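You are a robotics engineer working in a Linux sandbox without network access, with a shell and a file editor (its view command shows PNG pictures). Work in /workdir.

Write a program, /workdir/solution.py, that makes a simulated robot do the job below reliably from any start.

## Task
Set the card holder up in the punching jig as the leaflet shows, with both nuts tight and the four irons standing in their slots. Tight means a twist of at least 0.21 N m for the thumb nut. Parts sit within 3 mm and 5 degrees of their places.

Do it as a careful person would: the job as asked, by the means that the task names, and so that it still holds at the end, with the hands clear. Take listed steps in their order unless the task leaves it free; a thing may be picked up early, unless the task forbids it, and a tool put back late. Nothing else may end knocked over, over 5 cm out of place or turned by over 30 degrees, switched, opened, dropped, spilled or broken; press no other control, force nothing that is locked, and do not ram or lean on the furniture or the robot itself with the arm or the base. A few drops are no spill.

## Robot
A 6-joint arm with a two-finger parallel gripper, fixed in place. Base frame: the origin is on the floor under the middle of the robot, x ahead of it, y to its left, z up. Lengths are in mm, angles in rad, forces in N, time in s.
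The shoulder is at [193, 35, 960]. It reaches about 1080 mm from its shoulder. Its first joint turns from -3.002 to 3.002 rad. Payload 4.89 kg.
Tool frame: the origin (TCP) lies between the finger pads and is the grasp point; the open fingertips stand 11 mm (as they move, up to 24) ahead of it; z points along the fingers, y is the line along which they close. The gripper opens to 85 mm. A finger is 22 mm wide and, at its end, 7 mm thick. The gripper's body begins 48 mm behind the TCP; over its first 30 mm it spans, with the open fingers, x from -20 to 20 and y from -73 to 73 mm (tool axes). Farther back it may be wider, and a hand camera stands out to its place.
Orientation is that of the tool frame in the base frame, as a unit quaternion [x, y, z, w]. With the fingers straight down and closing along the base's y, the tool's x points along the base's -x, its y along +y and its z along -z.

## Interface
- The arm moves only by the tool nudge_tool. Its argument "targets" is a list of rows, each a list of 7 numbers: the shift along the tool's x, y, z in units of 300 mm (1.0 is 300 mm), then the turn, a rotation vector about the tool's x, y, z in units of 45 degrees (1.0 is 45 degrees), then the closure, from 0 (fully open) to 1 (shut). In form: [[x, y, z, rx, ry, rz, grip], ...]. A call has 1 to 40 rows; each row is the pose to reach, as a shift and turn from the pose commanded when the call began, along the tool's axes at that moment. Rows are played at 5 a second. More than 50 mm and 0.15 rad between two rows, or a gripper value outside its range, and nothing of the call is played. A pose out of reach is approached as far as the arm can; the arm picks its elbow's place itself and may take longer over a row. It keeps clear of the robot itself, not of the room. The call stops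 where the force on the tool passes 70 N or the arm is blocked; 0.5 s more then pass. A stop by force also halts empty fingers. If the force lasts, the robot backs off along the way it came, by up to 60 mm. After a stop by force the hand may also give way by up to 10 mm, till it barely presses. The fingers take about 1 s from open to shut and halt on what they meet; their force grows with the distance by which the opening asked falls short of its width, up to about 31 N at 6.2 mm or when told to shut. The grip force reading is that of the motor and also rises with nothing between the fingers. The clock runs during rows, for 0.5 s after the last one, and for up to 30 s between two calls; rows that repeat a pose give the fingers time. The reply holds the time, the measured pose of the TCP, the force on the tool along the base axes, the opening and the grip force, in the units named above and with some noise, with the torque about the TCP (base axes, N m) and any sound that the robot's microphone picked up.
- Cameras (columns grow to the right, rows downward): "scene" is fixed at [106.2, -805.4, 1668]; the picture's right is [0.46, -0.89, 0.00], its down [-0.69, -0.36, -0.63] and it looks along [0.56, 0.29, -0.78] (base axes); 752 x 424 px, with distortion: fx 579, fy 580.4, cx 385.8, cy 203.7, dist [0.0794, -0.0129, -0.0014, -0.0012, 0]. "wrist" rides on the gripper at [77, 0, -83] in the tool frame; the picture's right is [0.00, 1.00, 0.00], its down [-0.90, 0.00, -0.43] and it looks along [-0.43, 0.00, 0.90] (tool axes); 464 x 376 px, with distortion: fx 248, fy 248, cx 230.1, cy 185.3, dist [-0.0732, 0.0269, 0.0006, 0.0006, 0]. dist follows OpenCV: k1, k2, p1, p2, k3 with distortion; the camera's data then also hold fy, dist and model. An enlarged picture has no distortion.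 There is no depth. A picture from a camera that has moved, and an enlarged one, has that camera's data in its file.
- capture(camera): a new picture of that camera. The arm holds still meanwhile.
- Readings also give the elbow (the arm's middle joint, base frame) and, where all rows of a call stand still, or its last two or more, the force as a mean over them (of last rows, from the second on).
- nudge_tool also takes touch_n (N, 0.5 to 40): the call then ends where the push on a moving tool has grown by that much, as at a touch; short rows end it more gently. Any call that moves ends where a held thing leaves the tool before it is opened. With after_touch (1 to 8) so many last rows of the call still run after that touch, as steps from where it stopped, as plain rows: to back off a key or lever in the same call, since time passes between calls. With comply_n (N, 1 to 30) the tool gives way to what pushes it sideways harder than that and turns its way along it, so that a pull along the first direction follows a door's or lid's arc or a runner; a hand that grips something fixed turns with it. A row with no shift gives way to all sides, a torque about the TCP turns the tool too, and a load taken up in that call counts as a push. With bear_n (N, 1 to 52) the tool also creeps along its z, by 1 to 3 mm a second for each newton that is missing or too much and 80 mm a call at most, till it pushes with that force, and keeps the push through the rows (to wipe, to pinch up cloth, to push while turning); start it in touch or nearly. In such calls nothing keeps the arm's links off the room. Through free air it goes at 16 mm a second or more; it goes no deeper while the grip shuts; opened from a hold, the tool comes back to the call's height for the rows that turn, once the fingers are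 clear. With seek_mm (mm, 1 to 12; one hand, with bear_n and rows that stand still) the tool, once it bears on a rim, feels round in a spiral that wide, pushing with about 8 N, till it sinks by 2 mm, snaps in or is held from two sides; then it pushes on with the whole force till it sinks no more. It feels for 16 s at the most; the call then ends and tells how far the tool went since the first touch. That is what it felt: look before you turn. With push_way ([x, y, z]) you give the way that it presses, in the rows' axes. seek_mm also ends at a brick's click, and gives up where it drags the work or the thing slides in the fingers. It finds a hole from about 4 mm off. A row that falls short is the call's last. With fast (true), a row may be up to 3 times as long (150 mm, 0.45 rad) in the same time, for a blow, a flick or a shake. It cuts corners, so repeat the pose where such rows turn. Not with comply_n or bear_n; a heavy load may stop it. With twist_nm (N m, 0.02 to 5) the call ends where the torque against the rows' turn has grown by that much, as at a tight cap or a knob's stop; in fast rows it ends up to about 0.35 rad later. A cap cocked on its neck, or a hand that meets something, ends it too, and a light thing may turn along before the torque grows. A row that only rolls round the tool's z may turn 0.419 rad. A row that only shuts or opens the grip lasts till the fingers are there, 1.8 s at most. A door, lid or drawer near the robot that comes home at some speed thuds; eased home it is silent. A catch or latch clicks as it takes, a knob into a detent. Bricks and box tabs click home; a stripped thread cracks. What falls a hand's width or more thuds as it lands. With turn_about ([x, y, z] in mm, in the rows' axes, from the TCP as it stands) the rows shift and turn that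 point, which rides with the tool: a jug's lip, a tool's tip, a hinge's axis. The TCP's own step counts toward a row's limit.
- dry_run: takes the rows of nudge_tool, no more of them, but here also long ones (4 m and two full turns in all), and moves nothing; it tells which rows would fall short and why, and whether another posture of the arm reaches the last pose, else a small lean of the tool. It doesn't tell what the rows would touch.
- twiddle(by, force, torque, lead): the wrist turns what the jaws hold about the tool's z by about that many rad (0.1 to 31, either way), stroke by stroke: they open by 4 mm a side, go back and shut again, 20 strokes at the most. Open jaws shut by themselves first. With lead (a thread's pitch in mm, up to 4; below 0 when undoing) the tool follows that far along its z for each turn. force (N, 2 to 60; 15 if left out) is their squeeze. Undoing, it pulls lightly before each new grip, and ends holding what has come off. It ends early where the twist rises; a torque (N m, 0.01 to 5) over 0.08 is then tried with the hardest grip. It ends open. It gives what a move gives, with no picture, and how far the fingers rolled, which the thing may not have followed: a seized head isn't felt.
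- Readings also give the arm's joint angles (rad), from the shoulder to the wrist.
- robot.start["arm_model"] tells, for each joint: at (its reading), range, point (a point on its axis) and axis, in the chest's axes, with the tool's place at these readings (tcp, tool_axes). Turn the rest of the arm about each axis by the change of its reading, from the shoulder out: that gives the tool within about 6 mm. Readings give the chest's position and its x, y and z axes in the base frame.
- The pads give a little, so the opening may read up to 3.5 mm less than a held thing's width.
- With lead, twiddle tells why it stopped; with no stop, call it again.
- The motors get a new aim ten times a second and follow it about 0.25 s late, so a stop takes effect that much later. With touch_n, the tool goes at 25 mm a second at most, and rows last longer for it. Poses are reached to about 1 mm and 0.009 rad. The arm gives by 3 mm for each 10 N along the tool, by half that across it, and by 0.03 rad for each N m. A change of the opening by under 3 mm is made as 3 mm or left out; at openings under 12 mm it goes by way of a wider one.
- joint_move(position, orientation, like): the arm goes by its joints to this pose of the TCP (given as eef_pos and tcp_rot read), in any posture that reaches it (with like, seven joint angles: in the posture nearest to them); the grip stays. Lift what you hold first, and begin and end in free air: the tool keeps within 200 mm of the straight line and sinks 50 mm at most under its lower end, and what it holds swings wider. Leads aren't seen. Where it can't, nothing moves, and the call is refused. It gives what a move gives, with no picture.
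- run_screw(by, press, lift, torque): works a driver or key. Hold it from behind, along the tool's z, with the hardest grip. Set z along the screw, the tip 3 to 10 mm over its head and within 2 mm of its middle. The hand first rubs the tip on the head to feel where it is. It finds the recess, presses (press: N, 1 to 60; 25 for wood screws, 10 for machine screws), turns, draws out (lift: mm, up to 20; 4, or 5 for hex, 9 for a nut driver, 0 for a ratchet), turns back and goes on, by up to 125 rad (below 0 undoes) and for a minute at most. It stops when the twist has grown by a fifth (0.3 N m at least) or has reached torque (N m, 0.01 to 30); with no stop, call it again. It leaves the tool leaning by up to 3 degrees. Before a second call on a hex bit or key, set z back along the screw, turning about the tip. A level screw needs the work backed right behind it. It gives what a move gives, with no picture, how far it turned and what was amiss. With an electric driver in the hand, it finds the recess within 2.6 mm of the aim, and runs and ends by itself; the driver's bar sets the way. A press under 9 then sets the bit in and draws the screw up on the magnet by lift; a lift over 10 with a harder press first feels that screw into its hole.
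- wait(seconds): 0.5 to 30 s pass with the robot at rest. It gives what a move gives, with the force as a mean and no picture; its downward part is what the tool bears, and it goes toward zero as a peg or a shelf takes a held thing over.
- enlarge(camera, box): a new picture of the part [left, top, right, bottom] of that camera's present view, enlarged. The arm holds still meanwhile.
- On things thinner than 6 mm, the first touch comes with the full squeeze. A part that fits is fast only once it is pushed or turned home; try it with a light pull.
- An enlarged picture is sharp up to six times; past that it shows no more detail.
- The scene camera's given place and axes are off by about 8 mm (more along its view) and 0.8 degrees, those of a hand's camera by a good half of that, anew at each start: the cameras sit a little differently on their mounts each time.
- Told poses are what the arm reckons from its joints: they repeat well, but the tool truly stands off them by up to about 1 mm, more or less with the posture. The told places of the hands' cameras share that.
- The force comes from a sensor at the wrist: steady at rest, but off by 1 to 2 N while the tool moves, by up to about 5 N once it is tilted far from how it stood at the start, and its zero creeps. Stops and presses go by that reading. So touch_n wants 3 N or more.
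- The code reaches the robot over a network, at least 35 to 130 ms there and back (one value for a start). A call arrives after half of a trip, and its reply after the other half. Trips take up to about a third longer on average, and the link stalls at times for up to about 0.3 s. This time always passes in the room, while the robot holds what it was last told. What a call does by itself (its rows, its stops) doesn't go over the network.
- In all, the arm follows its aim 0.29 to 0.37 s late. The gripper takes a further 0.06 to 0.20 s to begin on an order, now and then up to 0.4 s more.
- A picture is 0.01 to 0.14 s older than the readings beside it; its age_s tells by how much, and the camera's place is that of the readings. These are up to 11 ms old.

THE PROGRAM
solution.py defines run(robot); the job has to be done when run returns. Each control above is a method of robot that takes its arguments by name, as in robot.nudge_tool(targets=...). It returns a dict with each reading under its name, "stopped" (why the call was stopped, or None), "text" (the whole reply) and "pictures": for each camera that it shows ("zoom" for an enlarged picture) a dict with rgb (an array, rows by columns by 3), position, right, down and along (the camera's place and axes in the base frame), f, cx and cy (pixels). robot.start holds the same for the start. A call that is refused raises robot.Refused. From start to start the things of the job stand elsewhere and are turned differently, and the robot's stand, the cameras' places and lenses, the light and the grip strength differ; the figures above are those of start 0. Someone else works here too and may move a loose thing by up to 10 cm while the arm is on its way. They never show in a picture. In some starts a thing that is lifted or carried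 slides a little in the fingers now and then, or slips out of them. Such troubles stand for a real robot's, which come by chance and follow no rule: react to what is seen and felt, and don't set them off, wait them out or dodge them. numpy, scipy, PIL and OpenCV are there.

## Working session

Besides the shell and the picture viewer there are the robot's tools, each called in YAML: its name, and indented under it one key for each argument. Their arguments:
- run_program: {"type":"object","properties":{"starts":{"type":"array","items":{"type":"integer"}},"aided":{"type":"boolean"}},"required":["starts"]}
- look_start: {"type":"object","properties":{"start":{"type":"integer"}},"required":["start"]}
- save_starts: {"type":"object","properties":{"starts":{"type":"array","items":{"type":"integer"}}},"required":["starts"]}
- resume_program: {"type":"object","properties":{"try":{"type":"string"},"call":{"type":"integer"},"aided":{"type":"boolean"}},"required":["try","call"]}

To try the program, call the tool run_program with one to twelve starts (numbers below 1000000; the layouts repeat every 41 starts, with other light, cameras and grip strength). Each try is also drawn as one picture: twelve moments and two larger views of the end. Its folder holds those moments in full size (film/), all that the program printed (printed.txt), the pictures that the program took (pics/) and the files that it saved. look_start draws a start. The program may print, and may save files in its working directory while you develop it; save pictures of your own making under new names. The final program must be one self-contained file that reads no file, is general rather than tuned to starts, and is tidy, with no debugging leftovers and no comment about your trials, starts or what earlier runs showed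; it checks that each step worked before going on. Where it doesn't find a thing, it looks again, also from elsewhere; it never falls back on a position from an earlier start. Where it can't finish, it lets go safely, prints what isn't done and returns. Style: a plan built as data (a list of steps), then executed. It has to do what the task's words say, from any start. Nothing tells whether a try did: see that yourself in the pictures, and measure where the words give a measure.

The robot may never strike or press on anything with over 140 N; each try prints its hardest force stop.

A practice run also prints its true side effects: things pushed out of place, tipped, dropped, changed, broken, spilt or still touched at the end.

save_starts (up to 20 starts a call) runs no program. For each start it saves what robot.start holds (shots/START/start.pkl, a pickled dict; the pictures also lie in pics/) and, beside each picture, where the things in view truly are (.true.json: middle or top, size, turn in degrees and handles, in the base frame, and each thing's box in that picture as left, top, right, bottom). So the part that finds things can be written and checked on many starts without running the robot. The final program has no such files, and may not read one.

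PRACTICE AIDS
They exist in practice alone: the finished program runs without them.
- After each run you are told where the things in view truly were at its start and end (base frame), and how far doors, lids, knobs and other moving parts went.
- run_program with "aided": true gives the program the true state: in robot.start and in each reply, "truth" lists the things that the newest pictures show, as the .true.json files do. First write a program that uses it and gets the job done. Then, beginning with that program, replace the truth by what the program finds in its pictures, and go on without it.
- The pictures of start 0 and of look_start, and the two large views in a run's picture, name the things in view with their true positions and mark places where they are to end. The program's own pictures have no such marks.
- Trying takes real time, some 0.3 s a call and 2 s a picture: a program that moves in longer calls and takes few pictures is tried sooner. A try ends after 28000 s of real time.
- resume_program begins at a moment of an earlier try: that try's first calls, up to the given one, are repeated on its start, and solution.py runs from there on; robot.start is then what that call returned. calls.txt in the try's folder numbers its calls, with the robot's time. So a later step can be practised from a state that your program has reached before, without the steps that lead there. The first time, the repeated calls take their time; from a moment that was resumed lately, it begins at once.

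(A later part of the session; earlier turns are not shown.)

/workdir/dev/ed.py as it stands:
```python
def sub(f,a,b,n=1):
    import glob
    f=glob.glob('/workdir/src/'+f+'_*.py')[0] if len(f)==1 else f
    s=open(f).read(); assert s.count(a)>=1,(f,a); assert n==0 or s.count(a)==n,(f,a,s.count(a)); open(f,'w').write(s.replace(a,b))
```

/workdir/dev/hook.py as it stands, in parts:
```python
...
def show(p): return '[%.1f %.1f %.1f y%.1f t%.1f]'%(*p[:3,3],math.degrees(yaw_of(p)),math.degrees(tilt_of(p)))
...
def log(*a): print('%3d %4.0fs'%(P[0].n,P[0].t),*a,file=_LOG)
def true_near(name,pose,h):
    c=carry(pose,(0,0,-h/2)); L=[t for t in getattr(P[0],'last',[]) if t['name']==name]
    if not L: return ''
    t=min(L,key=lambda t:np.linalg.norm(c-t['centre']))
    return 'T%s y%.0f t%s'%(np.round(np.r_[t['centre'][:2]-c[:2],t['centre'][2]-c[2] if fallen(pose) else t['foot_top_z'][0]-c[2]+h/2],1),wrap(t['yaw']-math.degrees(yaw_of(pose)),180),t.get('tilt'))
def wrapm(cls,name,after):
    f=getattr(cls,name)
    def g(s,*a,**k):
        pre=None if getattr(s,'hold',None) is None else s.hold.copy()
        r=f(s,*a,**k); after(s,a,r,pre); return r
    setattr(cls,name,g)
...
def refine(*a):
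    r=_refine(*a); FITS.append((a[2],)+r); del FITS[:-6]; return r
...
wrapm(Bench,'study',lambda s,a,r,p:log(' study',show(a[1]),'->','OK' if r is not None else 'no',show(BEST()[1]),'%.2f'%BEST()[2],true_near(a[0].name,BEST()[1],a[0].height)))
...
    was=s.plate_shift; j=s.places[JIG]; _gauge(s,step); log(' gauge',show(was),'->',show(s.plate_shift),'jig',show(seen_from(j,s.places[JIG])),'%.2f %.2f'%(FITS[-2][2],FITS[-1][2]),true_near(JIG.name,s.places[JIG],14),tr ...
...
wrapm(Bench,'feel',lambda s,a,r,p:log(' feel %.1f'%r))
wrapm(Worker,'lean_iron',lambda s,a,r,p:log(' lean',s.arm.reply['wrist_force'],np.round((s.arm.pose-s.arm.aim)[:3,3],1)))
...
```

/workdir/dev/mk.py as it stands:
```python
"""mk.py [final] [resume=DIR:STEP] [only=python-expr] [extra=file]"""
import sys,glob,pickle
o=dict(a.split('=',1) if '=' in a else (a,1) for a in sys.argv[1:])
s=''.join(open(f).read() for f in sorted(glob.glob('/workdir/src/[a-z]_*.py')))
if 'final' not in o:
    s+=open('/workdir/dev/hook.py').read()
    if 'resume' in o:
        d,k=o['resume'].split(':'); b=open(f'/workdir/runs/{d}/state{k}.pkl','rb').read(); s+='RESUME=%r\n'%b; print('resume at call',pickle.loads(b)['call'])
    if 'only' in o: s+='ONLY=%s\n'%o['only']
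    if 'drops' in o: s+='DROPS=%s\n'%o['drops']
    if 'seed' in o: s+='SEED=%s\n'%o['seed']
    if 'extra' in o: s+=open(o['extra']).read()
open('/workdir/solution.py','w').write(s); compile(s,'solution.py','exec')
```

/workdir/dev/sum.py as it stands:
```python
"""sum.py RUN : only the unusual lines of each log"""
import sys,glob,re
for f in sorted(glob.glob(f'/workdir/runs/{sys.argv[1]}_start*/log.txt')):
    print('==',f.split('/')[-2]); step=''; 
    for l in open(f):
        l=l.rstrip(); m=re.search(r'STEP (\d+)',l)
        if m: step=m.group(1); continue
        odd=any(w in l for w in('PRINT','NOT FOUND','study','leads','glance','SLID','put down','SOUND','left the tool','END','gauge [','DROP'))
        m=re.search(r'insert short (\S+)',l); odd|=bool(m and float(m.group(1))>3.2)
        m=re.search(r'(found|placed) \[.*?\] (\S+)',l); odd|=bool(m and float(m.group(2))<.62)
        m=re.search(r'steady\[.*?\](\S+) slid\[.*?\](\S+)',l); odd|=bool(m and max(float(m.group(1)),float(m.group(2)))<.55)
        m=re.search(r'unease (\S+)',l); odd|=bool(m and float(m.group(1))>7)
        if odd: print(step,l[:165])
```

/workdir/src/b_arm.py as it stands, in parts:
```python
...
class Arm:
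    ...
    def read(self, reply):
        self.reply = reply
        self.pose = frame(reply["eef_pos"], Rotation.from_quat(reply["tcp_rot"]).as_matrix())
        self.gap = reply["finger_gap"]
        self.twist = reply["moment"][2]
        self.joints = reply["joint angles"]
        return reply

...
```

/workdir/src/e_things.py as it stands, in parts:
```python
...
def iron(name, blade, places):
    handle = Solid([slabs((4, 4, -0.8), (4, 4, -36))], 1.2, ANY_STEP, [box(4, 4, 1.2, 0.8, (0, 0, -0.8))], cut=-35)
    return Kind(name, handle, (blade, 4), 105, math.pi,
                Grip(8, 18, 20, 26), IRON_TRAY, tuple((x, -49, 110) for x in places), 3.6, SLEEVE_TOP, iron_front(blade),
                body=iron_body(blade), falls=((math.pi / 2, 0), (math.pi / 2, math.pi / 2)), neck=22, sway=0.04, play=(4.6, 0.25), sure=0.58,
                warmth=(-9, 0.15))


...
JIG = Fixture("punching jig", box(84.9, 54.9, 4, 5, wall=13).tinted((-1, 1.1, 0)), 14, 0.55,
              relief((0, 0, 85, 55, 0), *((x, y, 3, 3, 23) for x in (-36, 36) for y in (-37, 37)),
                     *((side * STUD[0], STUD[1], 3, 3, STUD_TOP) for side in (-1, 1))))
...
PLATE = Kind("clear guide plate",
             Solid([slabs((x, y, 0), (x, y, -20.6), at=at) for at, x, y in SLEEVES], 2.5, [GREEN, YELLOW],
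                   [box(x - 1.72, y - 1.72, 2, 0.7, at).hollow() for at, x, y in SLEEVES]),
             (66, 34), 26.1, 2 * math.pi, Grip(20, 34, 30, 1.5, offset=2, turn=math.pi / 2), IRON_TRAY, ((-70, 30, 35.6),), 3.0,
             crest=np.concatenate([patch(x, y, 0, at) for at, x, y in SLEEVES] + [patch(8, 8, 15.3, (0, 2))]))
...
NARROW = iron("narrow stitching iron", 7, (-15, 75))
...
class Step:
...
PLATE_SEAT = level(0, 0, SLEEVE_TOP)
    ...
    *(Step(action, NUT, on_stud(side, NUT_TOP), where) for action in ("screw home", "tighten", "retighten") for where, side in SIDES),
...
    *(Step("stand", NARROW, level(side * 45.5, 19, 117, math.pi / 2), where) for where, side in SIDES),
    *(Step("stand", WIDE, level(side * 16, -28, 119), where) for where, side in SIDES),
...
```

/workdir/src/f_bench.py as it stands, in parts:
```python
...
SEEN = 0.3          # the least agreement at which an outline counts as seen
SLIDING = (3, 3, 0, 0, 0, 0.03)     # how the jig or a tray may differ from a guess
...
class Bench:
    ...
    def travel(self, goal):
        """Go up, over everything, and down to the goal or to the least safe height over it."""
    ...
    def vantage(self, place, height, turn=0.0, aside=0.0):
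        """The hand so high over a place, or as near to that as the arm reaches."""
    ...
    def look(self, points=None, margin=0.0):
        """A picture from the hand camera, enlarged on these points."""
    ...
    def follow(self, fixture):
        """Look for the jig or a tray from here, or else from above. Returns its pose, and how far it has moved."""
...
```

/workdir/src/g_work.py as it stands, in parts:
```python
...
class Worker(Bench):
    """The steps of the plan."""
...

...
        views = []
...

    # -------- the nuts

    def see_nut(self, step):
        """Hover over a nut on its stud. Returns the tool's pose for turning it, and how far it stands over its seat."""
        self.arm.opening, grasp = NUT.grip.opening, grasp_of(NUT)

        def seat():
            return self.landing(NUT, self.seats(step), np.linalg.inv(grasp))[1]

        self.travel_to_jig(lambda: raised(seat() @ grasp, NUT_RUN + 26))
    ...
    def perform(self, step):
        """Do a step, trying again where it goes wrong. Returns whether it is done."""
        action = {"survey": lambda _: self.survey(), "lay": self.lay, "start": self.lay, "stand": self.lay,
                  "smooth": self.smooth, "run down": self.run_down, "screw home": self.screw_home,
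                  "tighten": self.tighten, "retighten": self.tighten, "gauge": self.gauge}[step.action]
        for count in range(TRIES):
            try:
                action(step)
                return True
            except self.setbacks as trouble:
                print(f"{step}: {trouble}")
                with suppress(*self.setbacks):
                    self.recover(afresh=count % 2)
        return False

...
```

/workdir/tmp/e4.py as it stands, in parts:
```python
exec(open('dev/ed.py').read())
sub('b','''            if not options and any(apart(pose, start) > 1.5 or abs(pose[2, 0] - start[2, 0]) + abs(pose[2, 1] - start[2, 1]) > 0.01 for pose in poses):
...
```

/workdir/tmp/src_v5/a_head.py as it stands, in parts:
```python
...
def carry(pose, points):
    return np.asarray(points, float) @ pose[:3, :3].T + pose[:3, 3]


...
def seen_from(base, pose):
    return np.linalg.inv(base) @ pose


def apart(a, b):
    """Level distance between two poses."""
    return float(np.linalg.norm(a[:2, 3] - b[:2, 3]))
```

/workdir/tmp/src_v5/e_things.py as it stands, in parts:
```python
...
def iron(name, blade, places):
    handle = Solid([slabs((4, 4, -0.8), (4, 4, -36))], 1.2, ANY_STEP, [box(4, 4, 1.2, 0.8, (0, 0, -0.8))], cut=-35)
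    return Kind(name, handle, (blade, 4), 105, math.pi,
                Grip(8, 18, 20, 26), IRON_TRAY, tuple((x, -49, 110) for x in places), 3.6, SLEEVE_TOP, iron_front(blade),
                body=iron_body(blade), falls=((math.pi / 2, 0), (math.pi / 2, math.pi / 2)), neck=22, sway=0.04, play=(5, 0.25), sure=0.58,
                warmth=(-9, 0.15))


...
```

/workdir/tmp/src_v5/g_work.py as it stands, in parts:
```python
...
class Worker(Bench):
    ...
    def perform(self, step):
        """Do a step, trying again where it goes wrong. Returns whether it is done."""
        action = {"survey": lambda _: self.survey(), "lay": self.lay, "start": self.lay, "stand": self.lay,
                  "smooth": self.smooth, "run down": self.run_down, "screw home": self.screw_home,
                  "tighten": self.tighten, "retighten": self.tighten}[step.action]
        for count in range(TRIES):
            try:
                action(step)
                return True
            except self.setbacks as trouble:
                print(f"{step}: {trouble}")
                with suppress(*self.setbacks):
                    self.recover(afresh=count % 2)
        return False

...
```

View /workdir/tmp/m22.png

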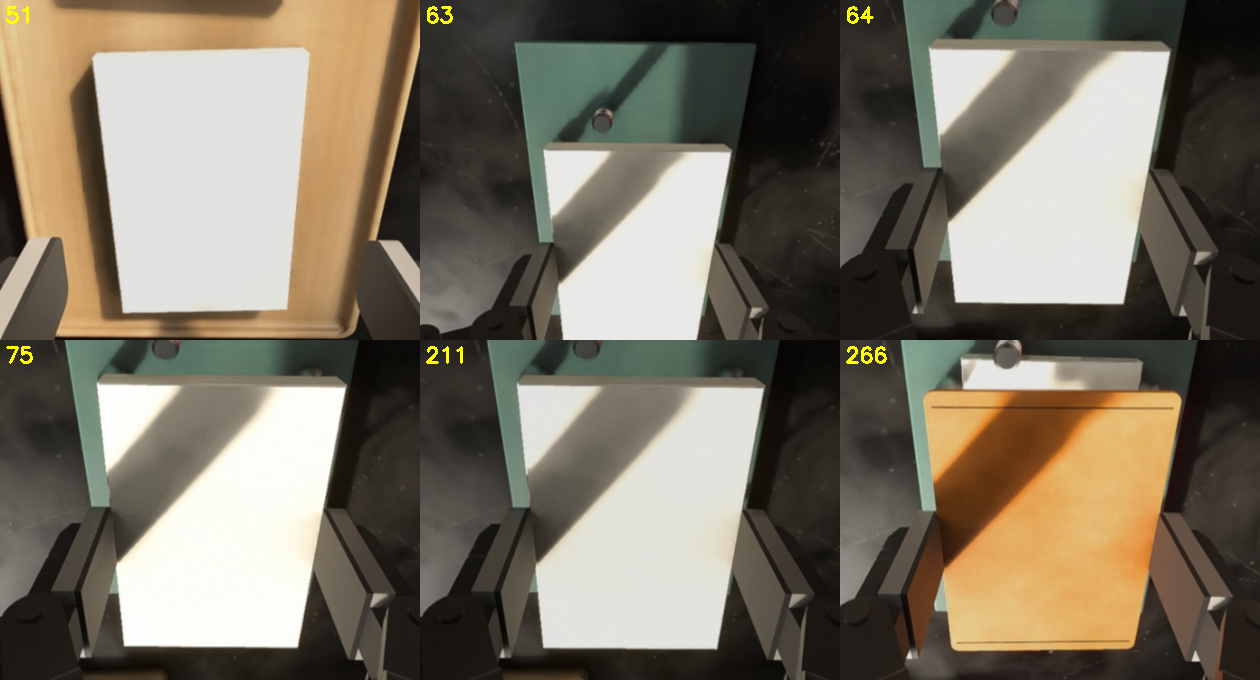

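View /workdir/tmp/m24.png

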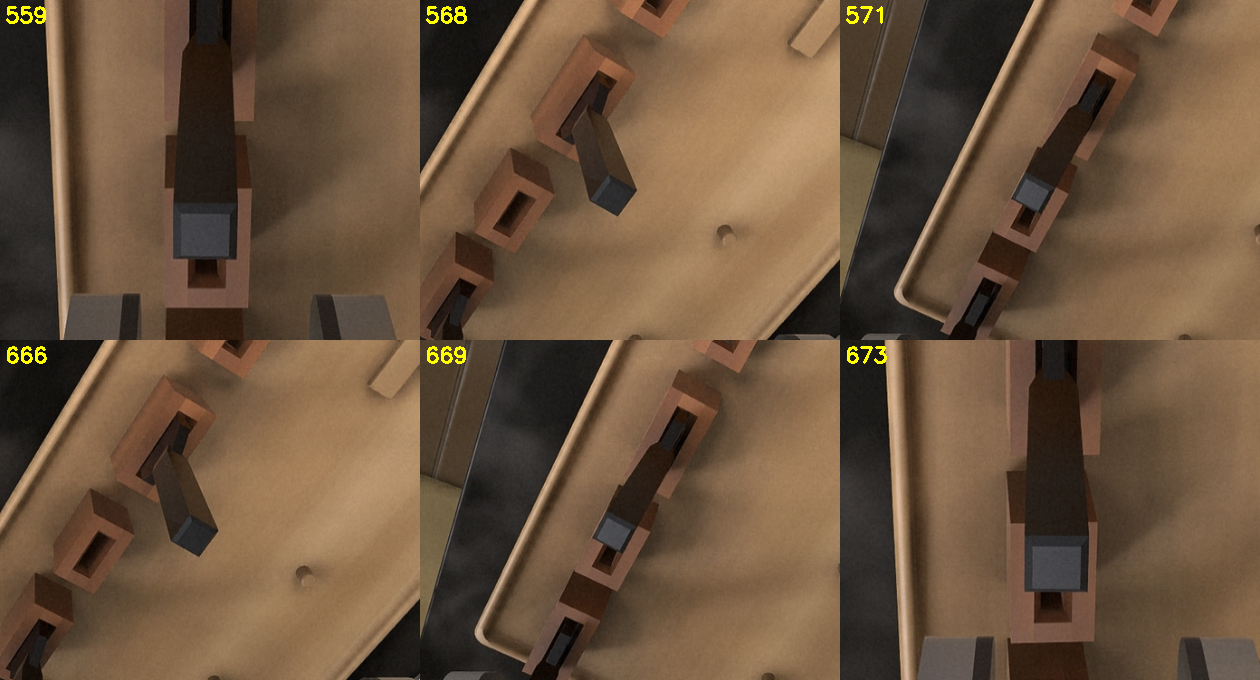

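```bash
cd /workdir && cat > tmp/e5.py <<'EOF'
exec(open('dev/ed.py').read())
sub('g','''    # -------- the nuts
''','''    def gauge(self, step):
        """See from two sides how the clamped plate has come to lie on the jig."""
        self.places[JIG] = jig = self.follow(JIG)[0]
        views = []
        for aside in (-60, 60):
            self.travel(self.vantage(jig[:3, 3], 190, 0, aside))
            views.append(self.look(carry(jig, JIG.outline.points), 8))
        jig, jig_share = refine(views, JIG.outline, jig, SLIDING, 3)
        plate, plate_share = refine(views, PLATE.outline, jig @ step.seat, SLIDING, 3)
        if min(jig_share, plate_share) > SEEN and apart(plate, jig) < 2.5:
            self.places[JIG], self.plate_shift = jig, seen_from(jig, plate) @ np.linalg.inv(step.seat)

    # -------- the nuts
''')
sub('g','''"tighten": self.tighten, "retighten": self.tighten}''','''"tighten": self.tighten, "retighten": self.tighten, "gauge": self.gauge}''')
sub('e','''    *(Step("stand", NARROW''','''    Step("gauge", PLATE, PLATE_SEAT),
    *(Step("stand", NARROW''')
sub('e','play=(5, 0.25)','play=(4.6, 0.25)')
sub('dev/hook.py',"wrapm(Bench,'feel'","""_gauge=Worker.gauge
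def gauge(s,step):
    was=s.plate_shift; j=s.places[JIG]; _gauge(s,step); log(' gauge',show(was),'->',show(s.plate_shift),'jig',show(seen_from(j,s.places[JIG])),'%.2f %.2f'%(FITS[-2][2],FITS[-1][2]),true_near(JIG.name,s.places[JIG],14),true_near(PLATE.name,s.places[JIG]@s.plate_shift@PLATE_SEAT,26.1))
Worker.gauge=gauge
wrapm(Bench,'feel'""")
sub('dev/sum.py',"'END',","'END','gauge [',")
EOF
python3 tmp/e5.py && python3 dev/mk.py && cat dev/lib2.py | head -40
```

```text
import pickle,json,glob,time,sys,os
sys.path.insert(0,'/workdir/dev'); from mont import mont
exec(''.join(open(f).read() for f in sorted(glob.glob('/workdir/src/[a-z]_*.py'))))
def view_of(d):
    v=View.__new__(View); v.__dict__.update(d); v.rgb=v.rgb.astype(np.float32); return v
def load(png,mount=np.zeros(6)):
    j=json.load(open(png[:-4]+'.json')); j['rgb']=cv2.imread(png)[...,::-1].copy()
    return View(j,mount)
def show(p): return '[%.2f %.2f %.2f | %.2f tilt %.2f]'%(*p[:3,3],math.degrees(yaw_of(p)),math.degrees(tilt_of(p)))
CAM=frame((77,0,-83),np.array([[0,1,0],[-.903,0,-.43],[-.43,0,.903]]).T)
def draw(v,outl,pose,im=None,col=(0,255,0)):
    if im is None: im=np.ascontiguousarray(v.rgb[...,::-1]).astype(np.uint8)
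    for p in v.project(carry(pose,outl.seen(carry(np.linalg.inv(pose),v.eye)).points)): cv2.circle(im,(int(p[0]*16),int(p[1]*16)),12,col,-1,cv2.LINE_AA,4)
    return im
def plan(v,T,x,z,half=75,cell=.4,y=0):
    s=np.arange(-half,half,cell); X,Y=np.meshgrid(s+x,y-s)
    px=v.project(carry(T,np.stack([X,Y,0*X+z],-1))); im=np.ascontiguousarray(v.sample(px)[...,::-1]).astype(np.uint8)
    for g in range(-200,201,10):
        c=int((g-x+half)/cell); r=int((half-g+y)/cell)
        if 0<=c<im.shape[1]: cv2.line(im,(c,0),(c,6),(0,255,0),1); (g%20==0) and cv2.putText(im,str(g),(c-8,16),0,.3,(0,255,0))
        if 0<=r<im.shape[0]: cv2.line(im,(0,r),(6,r),(0,255,0),1); (g%20==0) and cv2.putText(im,str(g),(8,r+3),0,.3,(0,255,0))
    return im
import re
def zooms(run):
    calls=[int(l.split()[0]) for l in open(f'/workdir/runs/{run}/calls.txt') if 'enlarge' in l]
    fs=sorted(glob.glob(f'/workdir/runs/{run}/pics/*_zoom.png'),key=lambda x:int(os.path.basename(x).split('_')[0]))
    assert len(calls)==len(fs),(len(calls),len(fs)); return dict(zip(calls,fs))
def state(run,k): return pickle.load(open(f'/workdir/runs/{run}/state{k}.pkl','rb'))
def pic(run,call):
    z=zooms(run); return load(z[max(c for c in z if c<=call)],state(run,1)['mount'])
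def bgr(v,text=''):
    im=np.ascontiguousarray(v.rgb[...,::-1]).astype(np.uint8); cv2.putText(im,text,(4,14),0,.5,(0,255,0)); return im
```

run_program:
  starts: [22,24,26,28]
  aided: true

```text
start 22: the program ran to its end; ended at 1212 s after 583 calls; force stops 0; side effects: none; picture: runs/049_start22/film.png
truly, at the start (base frame, mm): punching jig middle [676.0, -141.0, 775.0], turned -99.0 degrees; punching pad middle [590.0, 304.0, 760.0], turned -99.0 degrees; tan back panel middle [567.0, 182.0, 764.0], turned -103.0 degrees; brown pocket panel middle [543.0, 59.0, 764.0], turned -98.0 degrees; clear guide plate middle [568.0, -379.0, 779.0], turned -95.0 degrees; fibre washer middle [497.0, -327.0, 765.0], turned -95.0 degrees; fibre washer middle [493.0, -377.0, 765.0], turned -95.0 degrees; narrow stitching iron middle [476.0, -516.0, 807.0], turned -95.0 degrees; narrow stitching iron middle [484.0, -426.0, 807.0], turned -95.0 degrees; wide stitching iron middle [472.0, -561.0, 807.0], turned -95.0 degrees; wide stitching iron middle [480.0, -471.0, 807.0], turned -95.0 degrees; thumb nut middle [562.0, -499.0, 770.0], turned -95.0 degrees; thumb nut middle [556.0, -558.0, 770.0], turned -95.0 degrees; iron tray middle [531.0, -446.0, 765.0], turned -95.0 degrees
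truly, at the end (base frame, mm): punching jig middle [676.0, -141.0, 775.0], turned -99.0 degrees; punching pad middle [677.0, -141.0, 769.0], turned 81.0 degrees; tan back panel middle [676.0, -141.0, 775.0], turned 81.0 degrees; brown pocket panel middle [662.0, -139.0, 777.0], turned -98.0 degrees; clear guide plate middle [676.0, -141.0, 798.0], turned -98.0 degrees; fibre washer middle [654.0, -194.0, 785.0], turned -37.0 degrees; narrow stitching iron middle [688.0, -190.0, 828.0], turned -8.0 degrees; narrow stitching iron middle [701.0, -99.0, 828.0], turned -8.0 degrees; wide stitching iron middle [647.0, -153.0, 830.0], turned -98.0 degrees; wide stitching iron middle [651.0, -121.0, 830.0], turned -98.0 degrees; thumb nut middle [671.0, -85.0, 803.0], turned -36.0 degrees; thumb nut middle [654.0, -193.0, 803.0], turned -31.0 degrees; tape backing scrap middle [888.0, -251.0, 750.0], its own corners [[872.0, -249.0, 750.0], [873.0, -258.0, 750.0], [902.0, -253.0, 750.0], [900.0, -246.0, 750.0]], 100% lying open; pencil middle [924.0, -238.0, 754.0], turned -176.0 degrees; leather card holder middle [906.0, -32.0, 751.0], turned -69.0 degrees; mallet middle [881.0, -346.0, 757.0], turned -177.0 degrees
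lay the punching pad: the arm stopped: stopped in row 21: the held thing left the tool; the commanded pose is now the measured one

start 24: the program ran to its end; ended at 1106 s after 555 calls; force stops 0; side effects: none; picture: runs/049_start24/film.png
truly, at the start (base frame, mm): punching jig middle [620.0, -360.0, 775.0], turned -90.0 degrees; punching pad middle [600.0, 98.0, 760.0], turned -100.0 degrees; tan back panel middle [574.0, -24.0, 764.0], turned -104.0 degrees; brown pocket panel middle [547.0, -147.0, 764.0], turned -99.0 degrees; clear guide plate middle [576.0, -555.0, 779.0], turned -96.0 degrees; fibre washer middle [507.0, -502.0, 765.0], turned -96.0 degrees; fibre washer middle [501.0, -552.0, 765.0], turned -96.0 degrees; narrow stitching iron middle [482.0, -691.0, 807.0], turned -96.0 degrees; narrow stitching iron middle [492.0, -601.0, 807.0], turned -96.0 degrees; wide stitching iron middle [477.0, -735.0, 807.0], turned -96.0 degrees; wide stitching iron middle [487.0, -646.0, 807.0], turned -96.0 degrees; thumb nut middle [568.0, -675.0, 770.0], turned -96.0 degrees; thumb nut middle [562.0, -734.0, 770.0], turned -96.0 degrees; leather tray middle [574.0, -24.0, 756.0], turned -102.0 degrees; double-sided tape roll middle [841.0, 106.0, 758.0], turned -90.0 degrees; lining cloth middle [902.0, -6.0, 756.0], its own corners [[740.0, 176.0, 750.0], [711.0, 20.0, 750.0], [972.0, -188.0, 751.0], [1067.0, 15.0, 756.0]], 100% lying open
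truly, at the end (base frame, mm): punching jig middle [620.0, -360.0, 775.0], turned -90.0 degrees; punching pad middle [620.0, -361.0, 769.0], turned 90.0 degrees; tan back panel middle [621.0, -360.0, 775.0], turned -90.0 degrees; brown pocket panel middle [605.0, -359.0, 777.0], turned -91.0 degrees; clear guide plate middle [620.0, -360.0, 798.0], turned -90.0 degrees; fibre washer middle [606.0, -306.0, 785.0], turned -29.0 degrees; fibre washer middle [605.0, -415.0, 785.0], turned -30.0 degrees; narrow stitching iron middle [639.0, -405.0, 828.0], turned -1.0 degrees; narrow stitching iron middle [639.0, -314.0, 828.0], turned 0.0 degrees; wide stitching iron middle [591.0, -376.0, 830.0], turned -90.0 degrees; wide stitching iron middle [591.0, -344.0, 830.0], turned -90.0 degrees; thumb nut middle [606.0, -305.0, 803.0], turned -24.0 degrees; thumb nut middle [606.0, -414.0, 803.0], turned -25.0 degrees; iron tray middle [537.0, -621.0, 765.0], turned -97.0 degrees; tape backing scrap middle [888.0, -451.0, 750.0], its own corners [[871.0, -450.0, 750.0], [873.0, -458.0, 750.0], [902.0, -453.0, 750.0], [900.0, -446.0, 750.0]], 100% lying open; pencil middle [924.0, -438.0, 754.0], turned -176.0 degrees
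lay the brown pocket panel: the arm stopped: stopped in row 4: the held thing left the tool; the commanded pose is now the measured one

start 26: the program ran to its end; ended at 1108 s after 546 calls; force stops 0; side effects: none; picture: runs/049_start26/film.png
truly, at the start (base frame, mm): punching jig middle [632.0, 281.0, 775.0], turned 54.0 degrees; punching pad middle [250.0, 622.0, 760.0], turned -34.0 degrees; tan back panel middle [351.0, 548.0, 764.0], turned -38.0 degrees; brown pocket panel middle [452.0, 475.0, 764.0], turned -33.0 degrees; clear guide plate middle [721.0, 136.0, 779.0], turned -46.0 degrees; fibre washer middle [636.0, 117.0, 765.0], turned -46.0 degrees; fibre washer middle [670.0, 80.0, 765.0], turned -46.0 degrees; narrow stitching iron middle [764.0, -24.0, 807.0], turned -46.0 degrees; narrow stitching iron middle [702.0, 42.0, 807.0], turned -46.0 degrees; wide stitching iron middle [795.0, -56.0, 807.0], turned -46.0 degrees; wide stitching iron middle [733.0, 9.0, 807.0], turned -46.0 degrees; thumb nut middle [807.0, 53.0, 770.0], turned -46.0 degrees; thumb nut middle [849.0, 9.0, 770.0], turned -46.0 degrees; iron tray middle [748.0, 65.0, 765.0], turned -46.0 degrees
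truly, at the end (base frame, mm): punching jig middle [632.0, 281.0, 775.0], turned 53.0 degrees; punching pad middle [633.0, 281.0, 769.0], turned -127.0 degrees; tan back panel middle [633.0, 281.0, 775.0], turned 54.0 degrees; brown pocket panel middle [644.0, 273.0, 777.0], turned 53.0 degrees; clear guide plate middle [633.0, 281.0, 798.0], turned 53.0 degrees; fibre washer middle [676.0, 317.0, 785.0], turned -65.0 degrees; narrow stitching iron middle [697.0, -17.0, 756.0], turned 53.0 degrees; narrow stitching iron middle [590.0, 255.0, 828.0], turned -37.0 degrees; wide stitching iron middle [794.0, -57.0, 807.0], turned -46.0 degrees; wide stitching iron middle [732.0, 8.0, 807.0], turned -46.0 degrees; thumb nut middle [611.0, 229.0, 803.0], turned -62.0 degrees; thumb nut middle [676.0, 317.0, 803.0], turned -60.0 degrees; iron tray middle [746.0, 63.0, 765.0], turned -46.0 degrees; punching leaflet middle [977.0, 119.0, 883.0], turned -57.0 degrees
smooth the brown pocket panel: the brown pocket panel does not lie flat
stand the right narrow stitching iron: the arm stopped: stopped in row 5: the force on the tool changed by as much as was asked; the commanded pose no
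stand the right narrow stitching iron: the arm stopped: stopped in row 5: the force on the tool changed by as much as was asked; the commanded pose no
stand the right narrow stitching iron: the arm stopped: stopped in row 6: the force on the tool changed by as much as was asked; the commanded pose no
stand the right narrow stitching iron: the arm stopped: stopped in row 6: the force on the tool changed by as much as was asked; the commanded pose no
stand the right narrow stitching iron: the arm stopped: stopped in row 6: the force on the tool changed by as much as was asked; the commanded pose no
stand the right narrow stitching iron: the arm stopped: stopped in row 6: the force on the tool changed by as much as was asked; the commanded pose no
stand the right narrow stitching iron: the arm stopped: stopped in row 6: the force on the tool changed by as much as was asked; the commanded pose no
stand the right narrow stitching iron: the arm stopped: stopped in row 6: the force on the tool changed by as much as was asked; the commanded pose no
Not done: stand the right narrow stitching iron; stand the left wide stitching iron; stand the right wide stitching iron

start 28: the program ran to its end; ended at 1167 s after 535 calls; force stops 0; side effects: none; picture: runs/049_start28/film.png
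truly, at the start (base frame, mm): punching jig middle [661.0, -328.0, 775.0], turned -11.0 degrees; punching pad middle [703.0, 151.0, 760.0], turned -101.0 degrees; tan back panel middle [674.0, 29.0, 764.0], turned -105.0 degrees; brown pocket panel middle [646.0, -93.0, 764.0], turned -100.0 degrees; clear guide plate middle [651.0, -497.0, 779.0], turned -89.0 degrees; fibre washer middle [575.0, -453.0, 765.0], turned -89.0 degrees; fibre washer middle [576.0, -503.0, 765.0], turned -89.0 degrees; narrow stitching iron middle [574.0, -643.0, 807.0], turned -89.0 degrees; narrow stitching iron middle [573.0, -553.0, 807.0], turned -89.0 degrees; wide stitching iron middle [574.0, -688.0, 807.0], turned -89.0 degrees; wide stitching iron middle [573.0, -598.0, 807.0], turned -89.0 degrees; thumb nut middle [657.0, -617.0, 770.0], turned -89.0 degrees; thumb nut middle [658.0, -677.0, 770.0], turned -89.0 degrees
truly, at the end (base frame, mm): punching jig middle [661.0, -328.0, 775.0], turned -11.0 degrees; punching pad middle [661.0, -328.0, 769.0], turned 170.0 degrees; tan back panel middle [662.0, -328.0, 775.0], turned -11.0 degrees; brown pocket panel middle [659.0, -343.0, 777.0], turned -11.0 degrees; clear guide plate middle [662.0, -329.0, 798.0], turned -11.0 degrees; fibre washer middle [712.0, -353.0, 785.0], turned -96.0 degrees; narrow stitching iron middle [709.0, -318.0, 828.0], turned -101.0 degrees; narrow stitching iron middle [619.0, -302.0, 828.0], turned -101.0 degrees; wide stitching iron middle [673.0, -358.0, 830.0], turned -11.0 degrees; wide stitching iron middle [641.0, -352.0, 830.0], turned -11.0 degrees; thumb nut middle [605.0, -332.0, 803.0], turned -123.0 degrees; thumb nut middle [712.0, -352.0, 803.0], turned -95.0 degrees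; iron tray middle [621.0, -567.0, 765.0], turned -89.0 degrees; tape backing scrap middle [988.0, -401.0, 750.0], its own corners [[971.0, -400.0, 750.0], [973.0, -408.0, 750.0], [1002.0, -403.0, 750.0], [1000.0, -396.0, 750.0]], 100% lying open; punching leaflet middle [824.0, -707.0, 883.0], turned -102.0 degrees; pencil middle [1024.0, -388.0, 754.0], turned -176.0 degrees
```

```bash
cd /workdir && cp tmp/solution_v5.py solution.py && sed -n '/STEP 19 /,$p' runs/049_start26/log.txt | cut -c1-200 | head -48; grep -h " gauge \[" runs/049_*/log.txt | cut -c1-220; sed -n '/STEP 1 /,/STEP 2 /p' runs/049_start22/log.txt | cut -c1-170
```

```text
417  916s STEP 19 gauge the clear guide plate (real 1644s)
424  923s  gauge [0.2 -0.2 0.0 y0.1 t0.0] -> [0.4 -0.5 0.0 y-0.0 t0.0] jig [-0.3 0.2 0.0 y0.2 t0.0] 0.79 0.68 T[ 0.1 -0.3  0.3] y-0 t0 T[ 0.4 -0.3 -1.7] y-0 t0
424  923s STEP 20 stand the left narrow stitching iron (real 1651s)
427  927s  found [700.3 42.0 859.8 y-46.3 t0.0] 0.98 T[ 1.7 -0.   0.2] y0 t1
436  942s  held  steady[1.2 -0.1 0.0 y-0.0 t0.4]0.92 slid[-0.2 -0.0 1.6 y-0.0 t0.9]0.92 gap 8.0 T[ 0.4 -0.3  0.4] y-0 t0
440  945s  held  steady[-0.2 0.1 0.0 y-0.0 t0.0]0.98 slid[0.0 0.1 -0.2 y-0.0 t0.1]0.98 gap 8.0 T[0.1 0.2 0.1] y-0 t0
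448  961s  insert short 0.1 [0.4 0.5] [0.1, 0.2, 0.6]
449  963s  lean [1.4, 2.5, 0.5] [ 0.9  1.1 -0. ]
452  966s  placed [-0.8 1.2 0.0 y-0.0 t2.6] 0.87 T[-0.  -1.2  0.3] y-0 t1
452  966s STEP 21 stand the right narrow stitching iron (real 1710s)
455  971s  found [762.2 -23.8 859.8 y-46.7 t0.0] 1.00 T[ 0.8 -0.2  0.2] y1 t1
467  991s  held SLID steady[-8.7 1.3 -0.1 y-0.0 t0.4]0.67 slid[0.4 0.1 -0.8 y0.0 t1.9]0.60 gap 8.0 T[  1.8  -1.2 -21.1] y-0 t0
469  994s PRINT stand the right narrow stitching iron: the arm stopped: stopped in row 5: the force on the tool changed by as much as was asked; the commanded pose no
473  998s  held  steady[-8.7 0.3 -0.2 y0.0 t2.0]0.72 slid[0.3 0.2 1.9 y-0.0 t1.5]0.56 gap 8.0 T[  6.6  -5.2 -20.6] y-0 t2
475 1001s PRINT stand the right narrow stitching iron: the arm stopped: stopped in row 5: the force on the tool changed by as much as was asked; the commanded pose no
487 1021s  held  steady[0.6 0.3 0.0 y-0.0 t0.6]0.77 slid[0.1 0.1 0.8 y-0.0 t0.3]0.76 gap 8.0 T[  6.8  -4.7 -20.4] y-0 t0
489 1024s PRINT stand the right narrow stitching iron: the arm stopped: stopped in row 6: the force on the tool changed by as much as was asked; the commanded pose no
493 1027s  held  steady[-0.1 -0.3 0.0 y-0.0 t0.5]0.72 slid[0.1 -0.3 -0.3 y-0.0 t0.6]0.67 gap 8.0 T[  6.8  -4.6 -19.8] y-0 t1
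495 1030s PRINT stand the right narrow stitching iron: the arm stopped: stopped in row 6: the force on the tool changed by as much as was asked; the commanded pose no
507 1050s  held  steady[0.5 -0.3 0.1 y-0.0 t1.0]0.76 slid[0.2 -0.3 0.5 y-0.0 t0.8]0.76 gap 8.0 T[  6.6  -4.1 -19.6] y-0 t1
509 1053s PRINT stand the right narrow stitching iron: the arm stopped: stopped in row 6: the force on the tool changed by as much as was asked; the commanded pose no
513 1057s  held  steady[0.1 0.1 0.0 y0.0 t0.2]0.67 slid[0.0 0.1 0.1 y0.0 t0.2]0.67 gap 8.0 T[  6.   -4.3 -19.3] y-0 t1
515 1060s PRINT stand the right narrow stitching iron: the arm stopped: stopped in row 6: the force on the tool changed by as much as was asked; the commanded pose no
527 1080s  held  steady[0.4 -0.3 0.1 y-0.0 t0.8]0.72 slid[0.2 -0.3 0.4 y-0.0 t0.7]0.76 gap 8.0 T[  7.1  -4.9 -18.3] y-0 t1
529 1083s PRINT stand the right narrow stitching iron: the arm stopped: stopped in row 6: the force on the tool changed by as much as was asked; the commanded pose no
533 1086s  held  steady[-0.1 0.0 -0.0 y-0.0 t0.1]0.61 slid[0.0 0.0 -0.2 y-0.0 t0.1]0.62 gap 8.0 T[  6.2  -4.9 -18.4] y-0 t1
535 1090s PRINT stand the right narrow stitching iron: the arm stopped: stopped in row 6: the force on the tool changed by as much as was asked; the commanded pose no
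540 1100s PRINT Not done: stand the right narrow stitching iron; stand the left wide stitching iron; stand the right wide stitching iron
545 1106s  put down [763.8 -26.3 895.5 y-46.4 t0.1]
546 1108s END real 1912s
480 1033s  gauge [-0.6 -0.5 0.0 y0.1 t0.0] -> [-0.7 -0.4 0.0 y0.3 t0.0] jig [0.2 0.0 0.0 y-0.1 t0.0] 0.70 0.79 T[ 0.3  1.  -0.1] y-0 t0 T[ 0.6  0.2 -2.1] y0 t0
456  940s  gauge [0.4 0.3 0.0 y0.0 t0.0] -> [0.5 0.3 0.0 y-0.1 t0.0] jig [0.0 -0.3 0.0 y0.1 t0.0] 0.74 0.45 T[ 1.6 -0.2  0.5] y0 t0 T[ 1.3  0.2 -1.5] y1 t0
424  923s  gauge [0.2 -0.2 0.0 y0.1 t0.0] -> [0.4 -0.5 0.0 y-0.0 t0.0] jig [-0.3 0.2 0.0 y0.2 t0.0] 0.79 0.68 T[ 0.1 -0.3  0.3] y-0 t0 T[ 0.4 -0.3 -1.7] y-0 t0
429  982s  gauge [0.2 0.1 0.0 y0.1 t0.0] -> [0.8 -0.1 0.0 y-0.1 t0.0] jig [-0.4 0.6 0.0 y0.1 t0.0] 0.78 0.82 T[-0.7 -0.2  0.3] y-0 t0 T[-0.4 -1.  -1.7] y-0 t0
 35   61s STEP 1 lay the punching pad (real 65s)
 39   68s  found [590.5 303.6 765.1 y-99.0 t0.0] 0.75 T[-0.5  0.4 -0.1] y-0 t0
 45   83s    STOP nudge_tool stopped in row 21: the held thing left the tool; the commanded pose is [685.2, -60.2, 832.8]
 45   83s PRINT lay the punching pad: the arm stopped: stopped in row 21: the held thing left the tool; the commanded pose is now the measured one
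 53   94s  study [675.5 -141.8 774.1 y-98.7 t0.0] -> no [677.9 -154.2 799.6 y-102.3 t9.5] 0.25 T[ 16.8 111.6 -39.7] y56 t12
 59   98s  leads 694,-45,t0 690,-45,t0 663,-42,t0 670,-17,t0
 64  103s  study [693.9 -44.5 768.1 y-44.7 t0.0] -> OK [693.5 -42.5 771.6 y-45.8 t12.3] 0.75 T[  0.7   0.6 -11.7] y-0 t12
 64  103s  grasp unease 2.7 lean 0.21 wrist 0.6
 67  108s  found [693.0 -42.5 771.5 y-45.7 t12.3] 0.86 T[  1.2   0.5 -11.6] y-0 t12
 77  124s  glance punching jig 0.49 [-0.9 0.1 0.0 y0.1 t0.0]
 78  124s  held  steady[1.3 -0.1 -0.1 y0.4 t0.2]0.83 slid[0.1 0.0 -0.1 y0.1 t0.9]0.51 gap 64.1 T[ 0.6  0.1 -0.3] y0 t0
 84  139s  insert short 0.2 [ 0.2 -0.2] [0.0, 0.2, 0.3]
 87  142s  placed [0.3 0.1 0.1 y-0.0 t0.0] 0.90 T[ 1.3 -0.1 -0.1] y-0 t0
 87  142s STEP 2 smooth the punching pad (real 153s)
```

```bash
cd /workdir; wc -l src/*.py; cat src/a_*.py src/b_*.py
```

```text
   83 src/a_head.py
  177 src/b_arm.py
  219 src/c_eye.py
   94 src/d_search.py
  269 src/e_things.py
  330 src/f_bench.py
  401 src/g_work.py
 1573 total
"""Set the card holder up in the punching jig, in the order that the leaflet shows.

Lengths are in mm and angles in rad. A pose is a 4x4 matrix. A part's frame lies in the
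middle of its top face, with x along its long side and z up.
"""
import math
from contextlib import suppress
from dataclasses import dataclass, replace
from functools import lru_cache
from itertools import product

import cv2
import numpy as np
from scipy.ndimage import gaussian_filter1d
from scipy.spatial.distance import cdist
from scipy.spatial.transform import Rotation


class Trouble(Exception):
    """A step did not work as it should."""


# ---------------------------------------------------------------- geometry

UP = np.array([0.0, 0.0, 1.0])


def wrap(angle, period=2 * math.pi):
    return (angle + period / 2) % period - period / 2


def unit(vectors):
    return vectors / (np.linalg.norm(vectors, axis=-1, keepdims=True) + 1e-12)


def turned(vector):
    return cv2.Rodrigues(np.asarray(vector, float))[0]


def turn_of(matrix):
    return Rotation.from_matrix(matrix).as_rotvec()


def frame(place, axes):
    pose = np.eye(4)
    pose[:3, :3], pose[:3, 3] = axes, place
    return pose


def level(x, y, z, yaw=0.0):
    return frame((x, y, z), turned((0, 0, yaw)))


def carry(pose, points):
    return np.asarray(points, float) @ pose[:3, :3].T + pose[:3, 3]


def yaw_of(pose):
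    return math.atan2(pose[1, 0], pose[0, 0])


def tilt_of(pose):
    return math.acos(min(1.0, pose[2, 2]))


def stepped(pose, step):
    """The pose, shifted along and turned about its own axes."""
    return pose @ frame(step[:3], turned(step[3:]))


def upright(pose, depth):
    """The pose, set upright about the point so far down its axis."""
    return level(*(carry(pose, (0, 0, -depth)) + depth * UP), yaw_of(pose))


def seen_from(base, pose):
    return np.linalg.inv(base) @ pose


def apart(a, b):
    """Level distance between two poses."""
    return float(np.linalg.norm(a[:2, 3] - b[:2, 3]))


# ---------------------------------------------------------------- the arm

FINGERS_DOWN = frame((0, 0, 0), np.diag([-1.0, 1.0, -1.0]))
FULL_GAP = 85.0
CAMERA_PLACE = (77, 0, -83)     # in the tool's frame
FELL_SHORT = "it fell short"
WRIST_RANGE = 2.95
WRIST_BACK, WRIST_LINK, STRETCH = 242.0, 100.0, 810.0


def tip_reach(gap):
    """How far the fingertips stand ahead of the TCP at this opening."""
    return float(np.interp(gap, (0, 15, 30, 50, 60, 70.4, 78, 85), (24, 24.2, 23.7, 21.2, 19.1, 16.2, 13.6, 10.9)))


def tool_at(place, yaw, lean=0.0):
    """Fingers down, or leaning the way of yaw; the hand camera stands behind the TCP and looks that way."""
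    return stepped(level(*place, yaw), (0, 0, 0, 0, -lean, 0)) @ FINGERS_DOWN


def heading(tool):
    return math.atan2(-tool[0, 1], tool[1, 1])


def lean_of(tool):
    return math.acos(min(1.0, -tool[2, 2]))


def raised(pose, height):
    return level(0, 0, height) @ pose


def at_height(pose, z):
    return raised(pose, z - pose[2, 3])


class Arm:
    """Moves to poses in the base frame. Rows count from the commanded pose, which is not
    told, so a small Kalman filter keeps track of it from the measured ones."""

    SCATTER = np.diag([0.35 ** 2] * 2 + [0.6 ** 2] + [0.003 ** 2] * 3)

    def __init__(self, robot):
        self.robot = robot
        model = robot.start["arm_model"]
        self.axis = np.array(model["point"][0][:2]) + robot.start["chest position"][:2]
        self.shoulder_z = robot.start["chest position"][2]
        self.side = abs(np.dot(np.subtract(model["tcp"], model["point"][0]), model["axis"][1]))
        self.opening = robot.start["finger_gap"]
        self.lost_at = None
        self.read(robot.start)
        self.resync()

    def read(self, reply):
        self.reply = reply
        self.pose = frame(reply["eef_pos"], Rotation.from_quat(reply["tcp_rot"]).as_matrix())
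        self.gap = reply["finger_gap"]
        self.twist = reply["moment"][2]
        self.joints = reply["joint angles"]
        return reply

    def resync(self):
        self.aim, self.doubt = self.pose.copy(), 4 * self.SCATTER

    def polar(self, place):
        x, y = np.asarray(place)[:2] - self.axis
        return math.hypot(x, y), math.atan2(y, x)

    def shoulder_turn(self, place):
        radius, bearing = self.polar(place)
        return bearing - math.asin(min(1.0, self.side / radius))

    def wrist(self, tool):
        """The middles of the wrist's outer and inner joint, and the inner one's axis."""
        outer = carry(tool, (0, 0, -WRIST_BACK))
        turn = self.shoulder_turn(outer)
        across = np.array([-math.sin(turn), math.cos(turn), 0])
        return outer, outer - WRIST_LINK * unit(np.cross(tool[:3, 2], across)), across

    def wrist_turn(self, tool):
        return math.atan2(*self.wrist(tool)[2] @ tool[:3, :2])

    def ceiling(self, tool):
        """The greatest height at which the arm reaches this place with the tool turned so."""
        _, inner, across = self.wrist(at_height(tool, 0))
        out = (inner[:2] - self.axis) @ (across[1], -across[0])
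        return self.shoulder_z - inner[2] + math.sqrt(STRETCH ** 2 - out ** 2) if 150 < out < STRETCH else 0.0

    def reaches(self, tool):
        return tool[2, 3] < self.ceiling(tool) and abs(self.wrist_turn(tool)) < WRIST_RANGE

    def path(self, goal, stride):
        """Poses from the present aim to the goal: round the robot, and with the wrist in its range."""
        start = self.aim
        (r0, b0), (r1, b1) = self.polar(start[:3, 3]), self.polar(goal[:3, 3])
        b1 = b0 + wrap(b1 - b0)
        wrist_now = self.joints[6] + wrap(self.wrist_turn(start) - self.joints[6])
        swing = wrap(self.shoulder_turn(goal[:3, 3]) - self.shoulder_turn(start[:3, 3])) - self.wrist_turn(goal) + wrist_now
        swing += wrap(heading(goal) - heading(start) - swing)
        rest = turn_of((turned((0, 0, swing)) @ start[:3, :3]).T @ goal[:3, :3])
        length = math.hypot(r1 - r0, max(r0, r1) * (b1 - b0), goal[2, 3] - start[2, 3])
        count = max(1, math.ceil(length / stride), math.ceil((abs(swing) + np.linalg.norm(rest)) / 0.14))
        shares = np.arange(1, count + 1) / count
        if count > 1 and stride > 15:
            shares = np.r_[0.4 / count, shares[:-1], 1 - 0.3 / count, 1]
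        poses = []
        for s in shares:
            radius, bearing = r0 + s * (r1 - r0), b0 + s * (b1 - b0)
            place = (*(self.axis + radius * np.array([math.cos(bearing), math.sin(bearing)])),
                     start[2, 3] + s * (goal[2, 3] - start[2, 3]))
            poses.append(frame(place, turned((0, 0, s * swing)) @ start[:3, :3] @ turned(s * rest)))
        return poses

    def play(self, poses, **options):
        """One call of rows. Returns why it stopped, or None."""
        start, closure = self.aim, min(1.0, max(0.0, 1 - self.opening / FULL_GAP))
        rows = [[*map(float, step[:3, 3] / 300), *map(float, turn_of(step[:3, :3]) / (math.pi / 4)), closure]
                for step in (seen_from(start, pose) for pose in poses)]
        why = self.read(self.robot.nudge_tool(targets=rows, **options))["stopped"]
        way = poses[-1][:3, 3] - start[:3, 3]
        if why and "left the tool" in why:
            self.lost_at = self.pose
        if why and "row's line" in why and 0 < np.linalg.norm(way) and np.allclose(start[:3, :3], poses[-1][:3, :3], atol=0.01):
            way = way / np.linalg.norm(way)
            self.aim = frame(start[:3, 3] + way * (way @ (self.pose - start)[:3, 3]), start[:3, :3])
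            self.doubt[:3, :3] += np.outer(way, way)
        elif why or set(options) - {"touch_n"}:
            self.resync()
        elif np.linalg.norm((self.pose - poses[-1])[:3, 3]) > 5:
            self.resync()
            why = FELL_SHORT
        else:
            self.aim = poses[-1]
            if not options and any(apart(pose, start) > 1.5 or np.abs((pose - start)[2, :2]).sum() > 0.01 for pose in poses):
                self.track(way)
        return why

    def track(self, way):
        lever = np.eye(6)
        lever[:3, 3:] = np.cross(np.eye(3), way).T
        doubt = lever @ self.doubt @ lever.T + 0.01 * self.SCATTER
        gain = doubt @ np.linalg.inv(doubt + self.SCATTER)
        step = gain @ np.r_[(self.pose - self.aim)[:3, 3], turn_of(self.pose[:3, :3] @ self.aim[:3, :3].T)]
        self.aim = frame(self.aim[:3, 3] + step[:3], turned(step[3:]) @ self.aim[:3, :3])
        self.doubt = (np.eye(6) - gain) @ doubt

    def move(self, *goals, stride=40.0, **options):
        """Go through the goals in turn. Returns why the arm stopped short, or None."""
        for goal in goals:
            poses = self.path(goal, stride)
            size = 40 if np.allclose(goal[:3, :3], self.aim[:3, :3], atol=0.5) and len(poses) < 39 else 20
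            for first in range(0, len(poses), size):
                part = poses[first:first + size]
                why = self.play(part + part[-1:], **options)
                if why:
                    return why
        return None

    def settle(self, goal, point, within):
        """The arm comes to rest up to a millimetre off its aim, and elsewhere after each little nod.
        Nod until this point of the tool stands over its place at the goal."""
        for count in range(12):
            if np.linalg.norm((carry(goal, point) - carry(self.pose, point))[:2]) < within + 0.02 * count:
                return
            nod = stepped(goal, (0, 0, 0, 0.02 * math.cos(2.4 * count), 0.02 * math.sin(2.4 * count), 0))
            self.play([nod, nod, goal, goal])

    def fingers(self, opening):
        self.opening = opening
        return self.play([self.aim] * 3)

    def twiddle(self, **options):
        why = self.read(self.robot.twiddle(**options))["stopped"]
        self.opening = self.gap
        self.resync()
        return why
```

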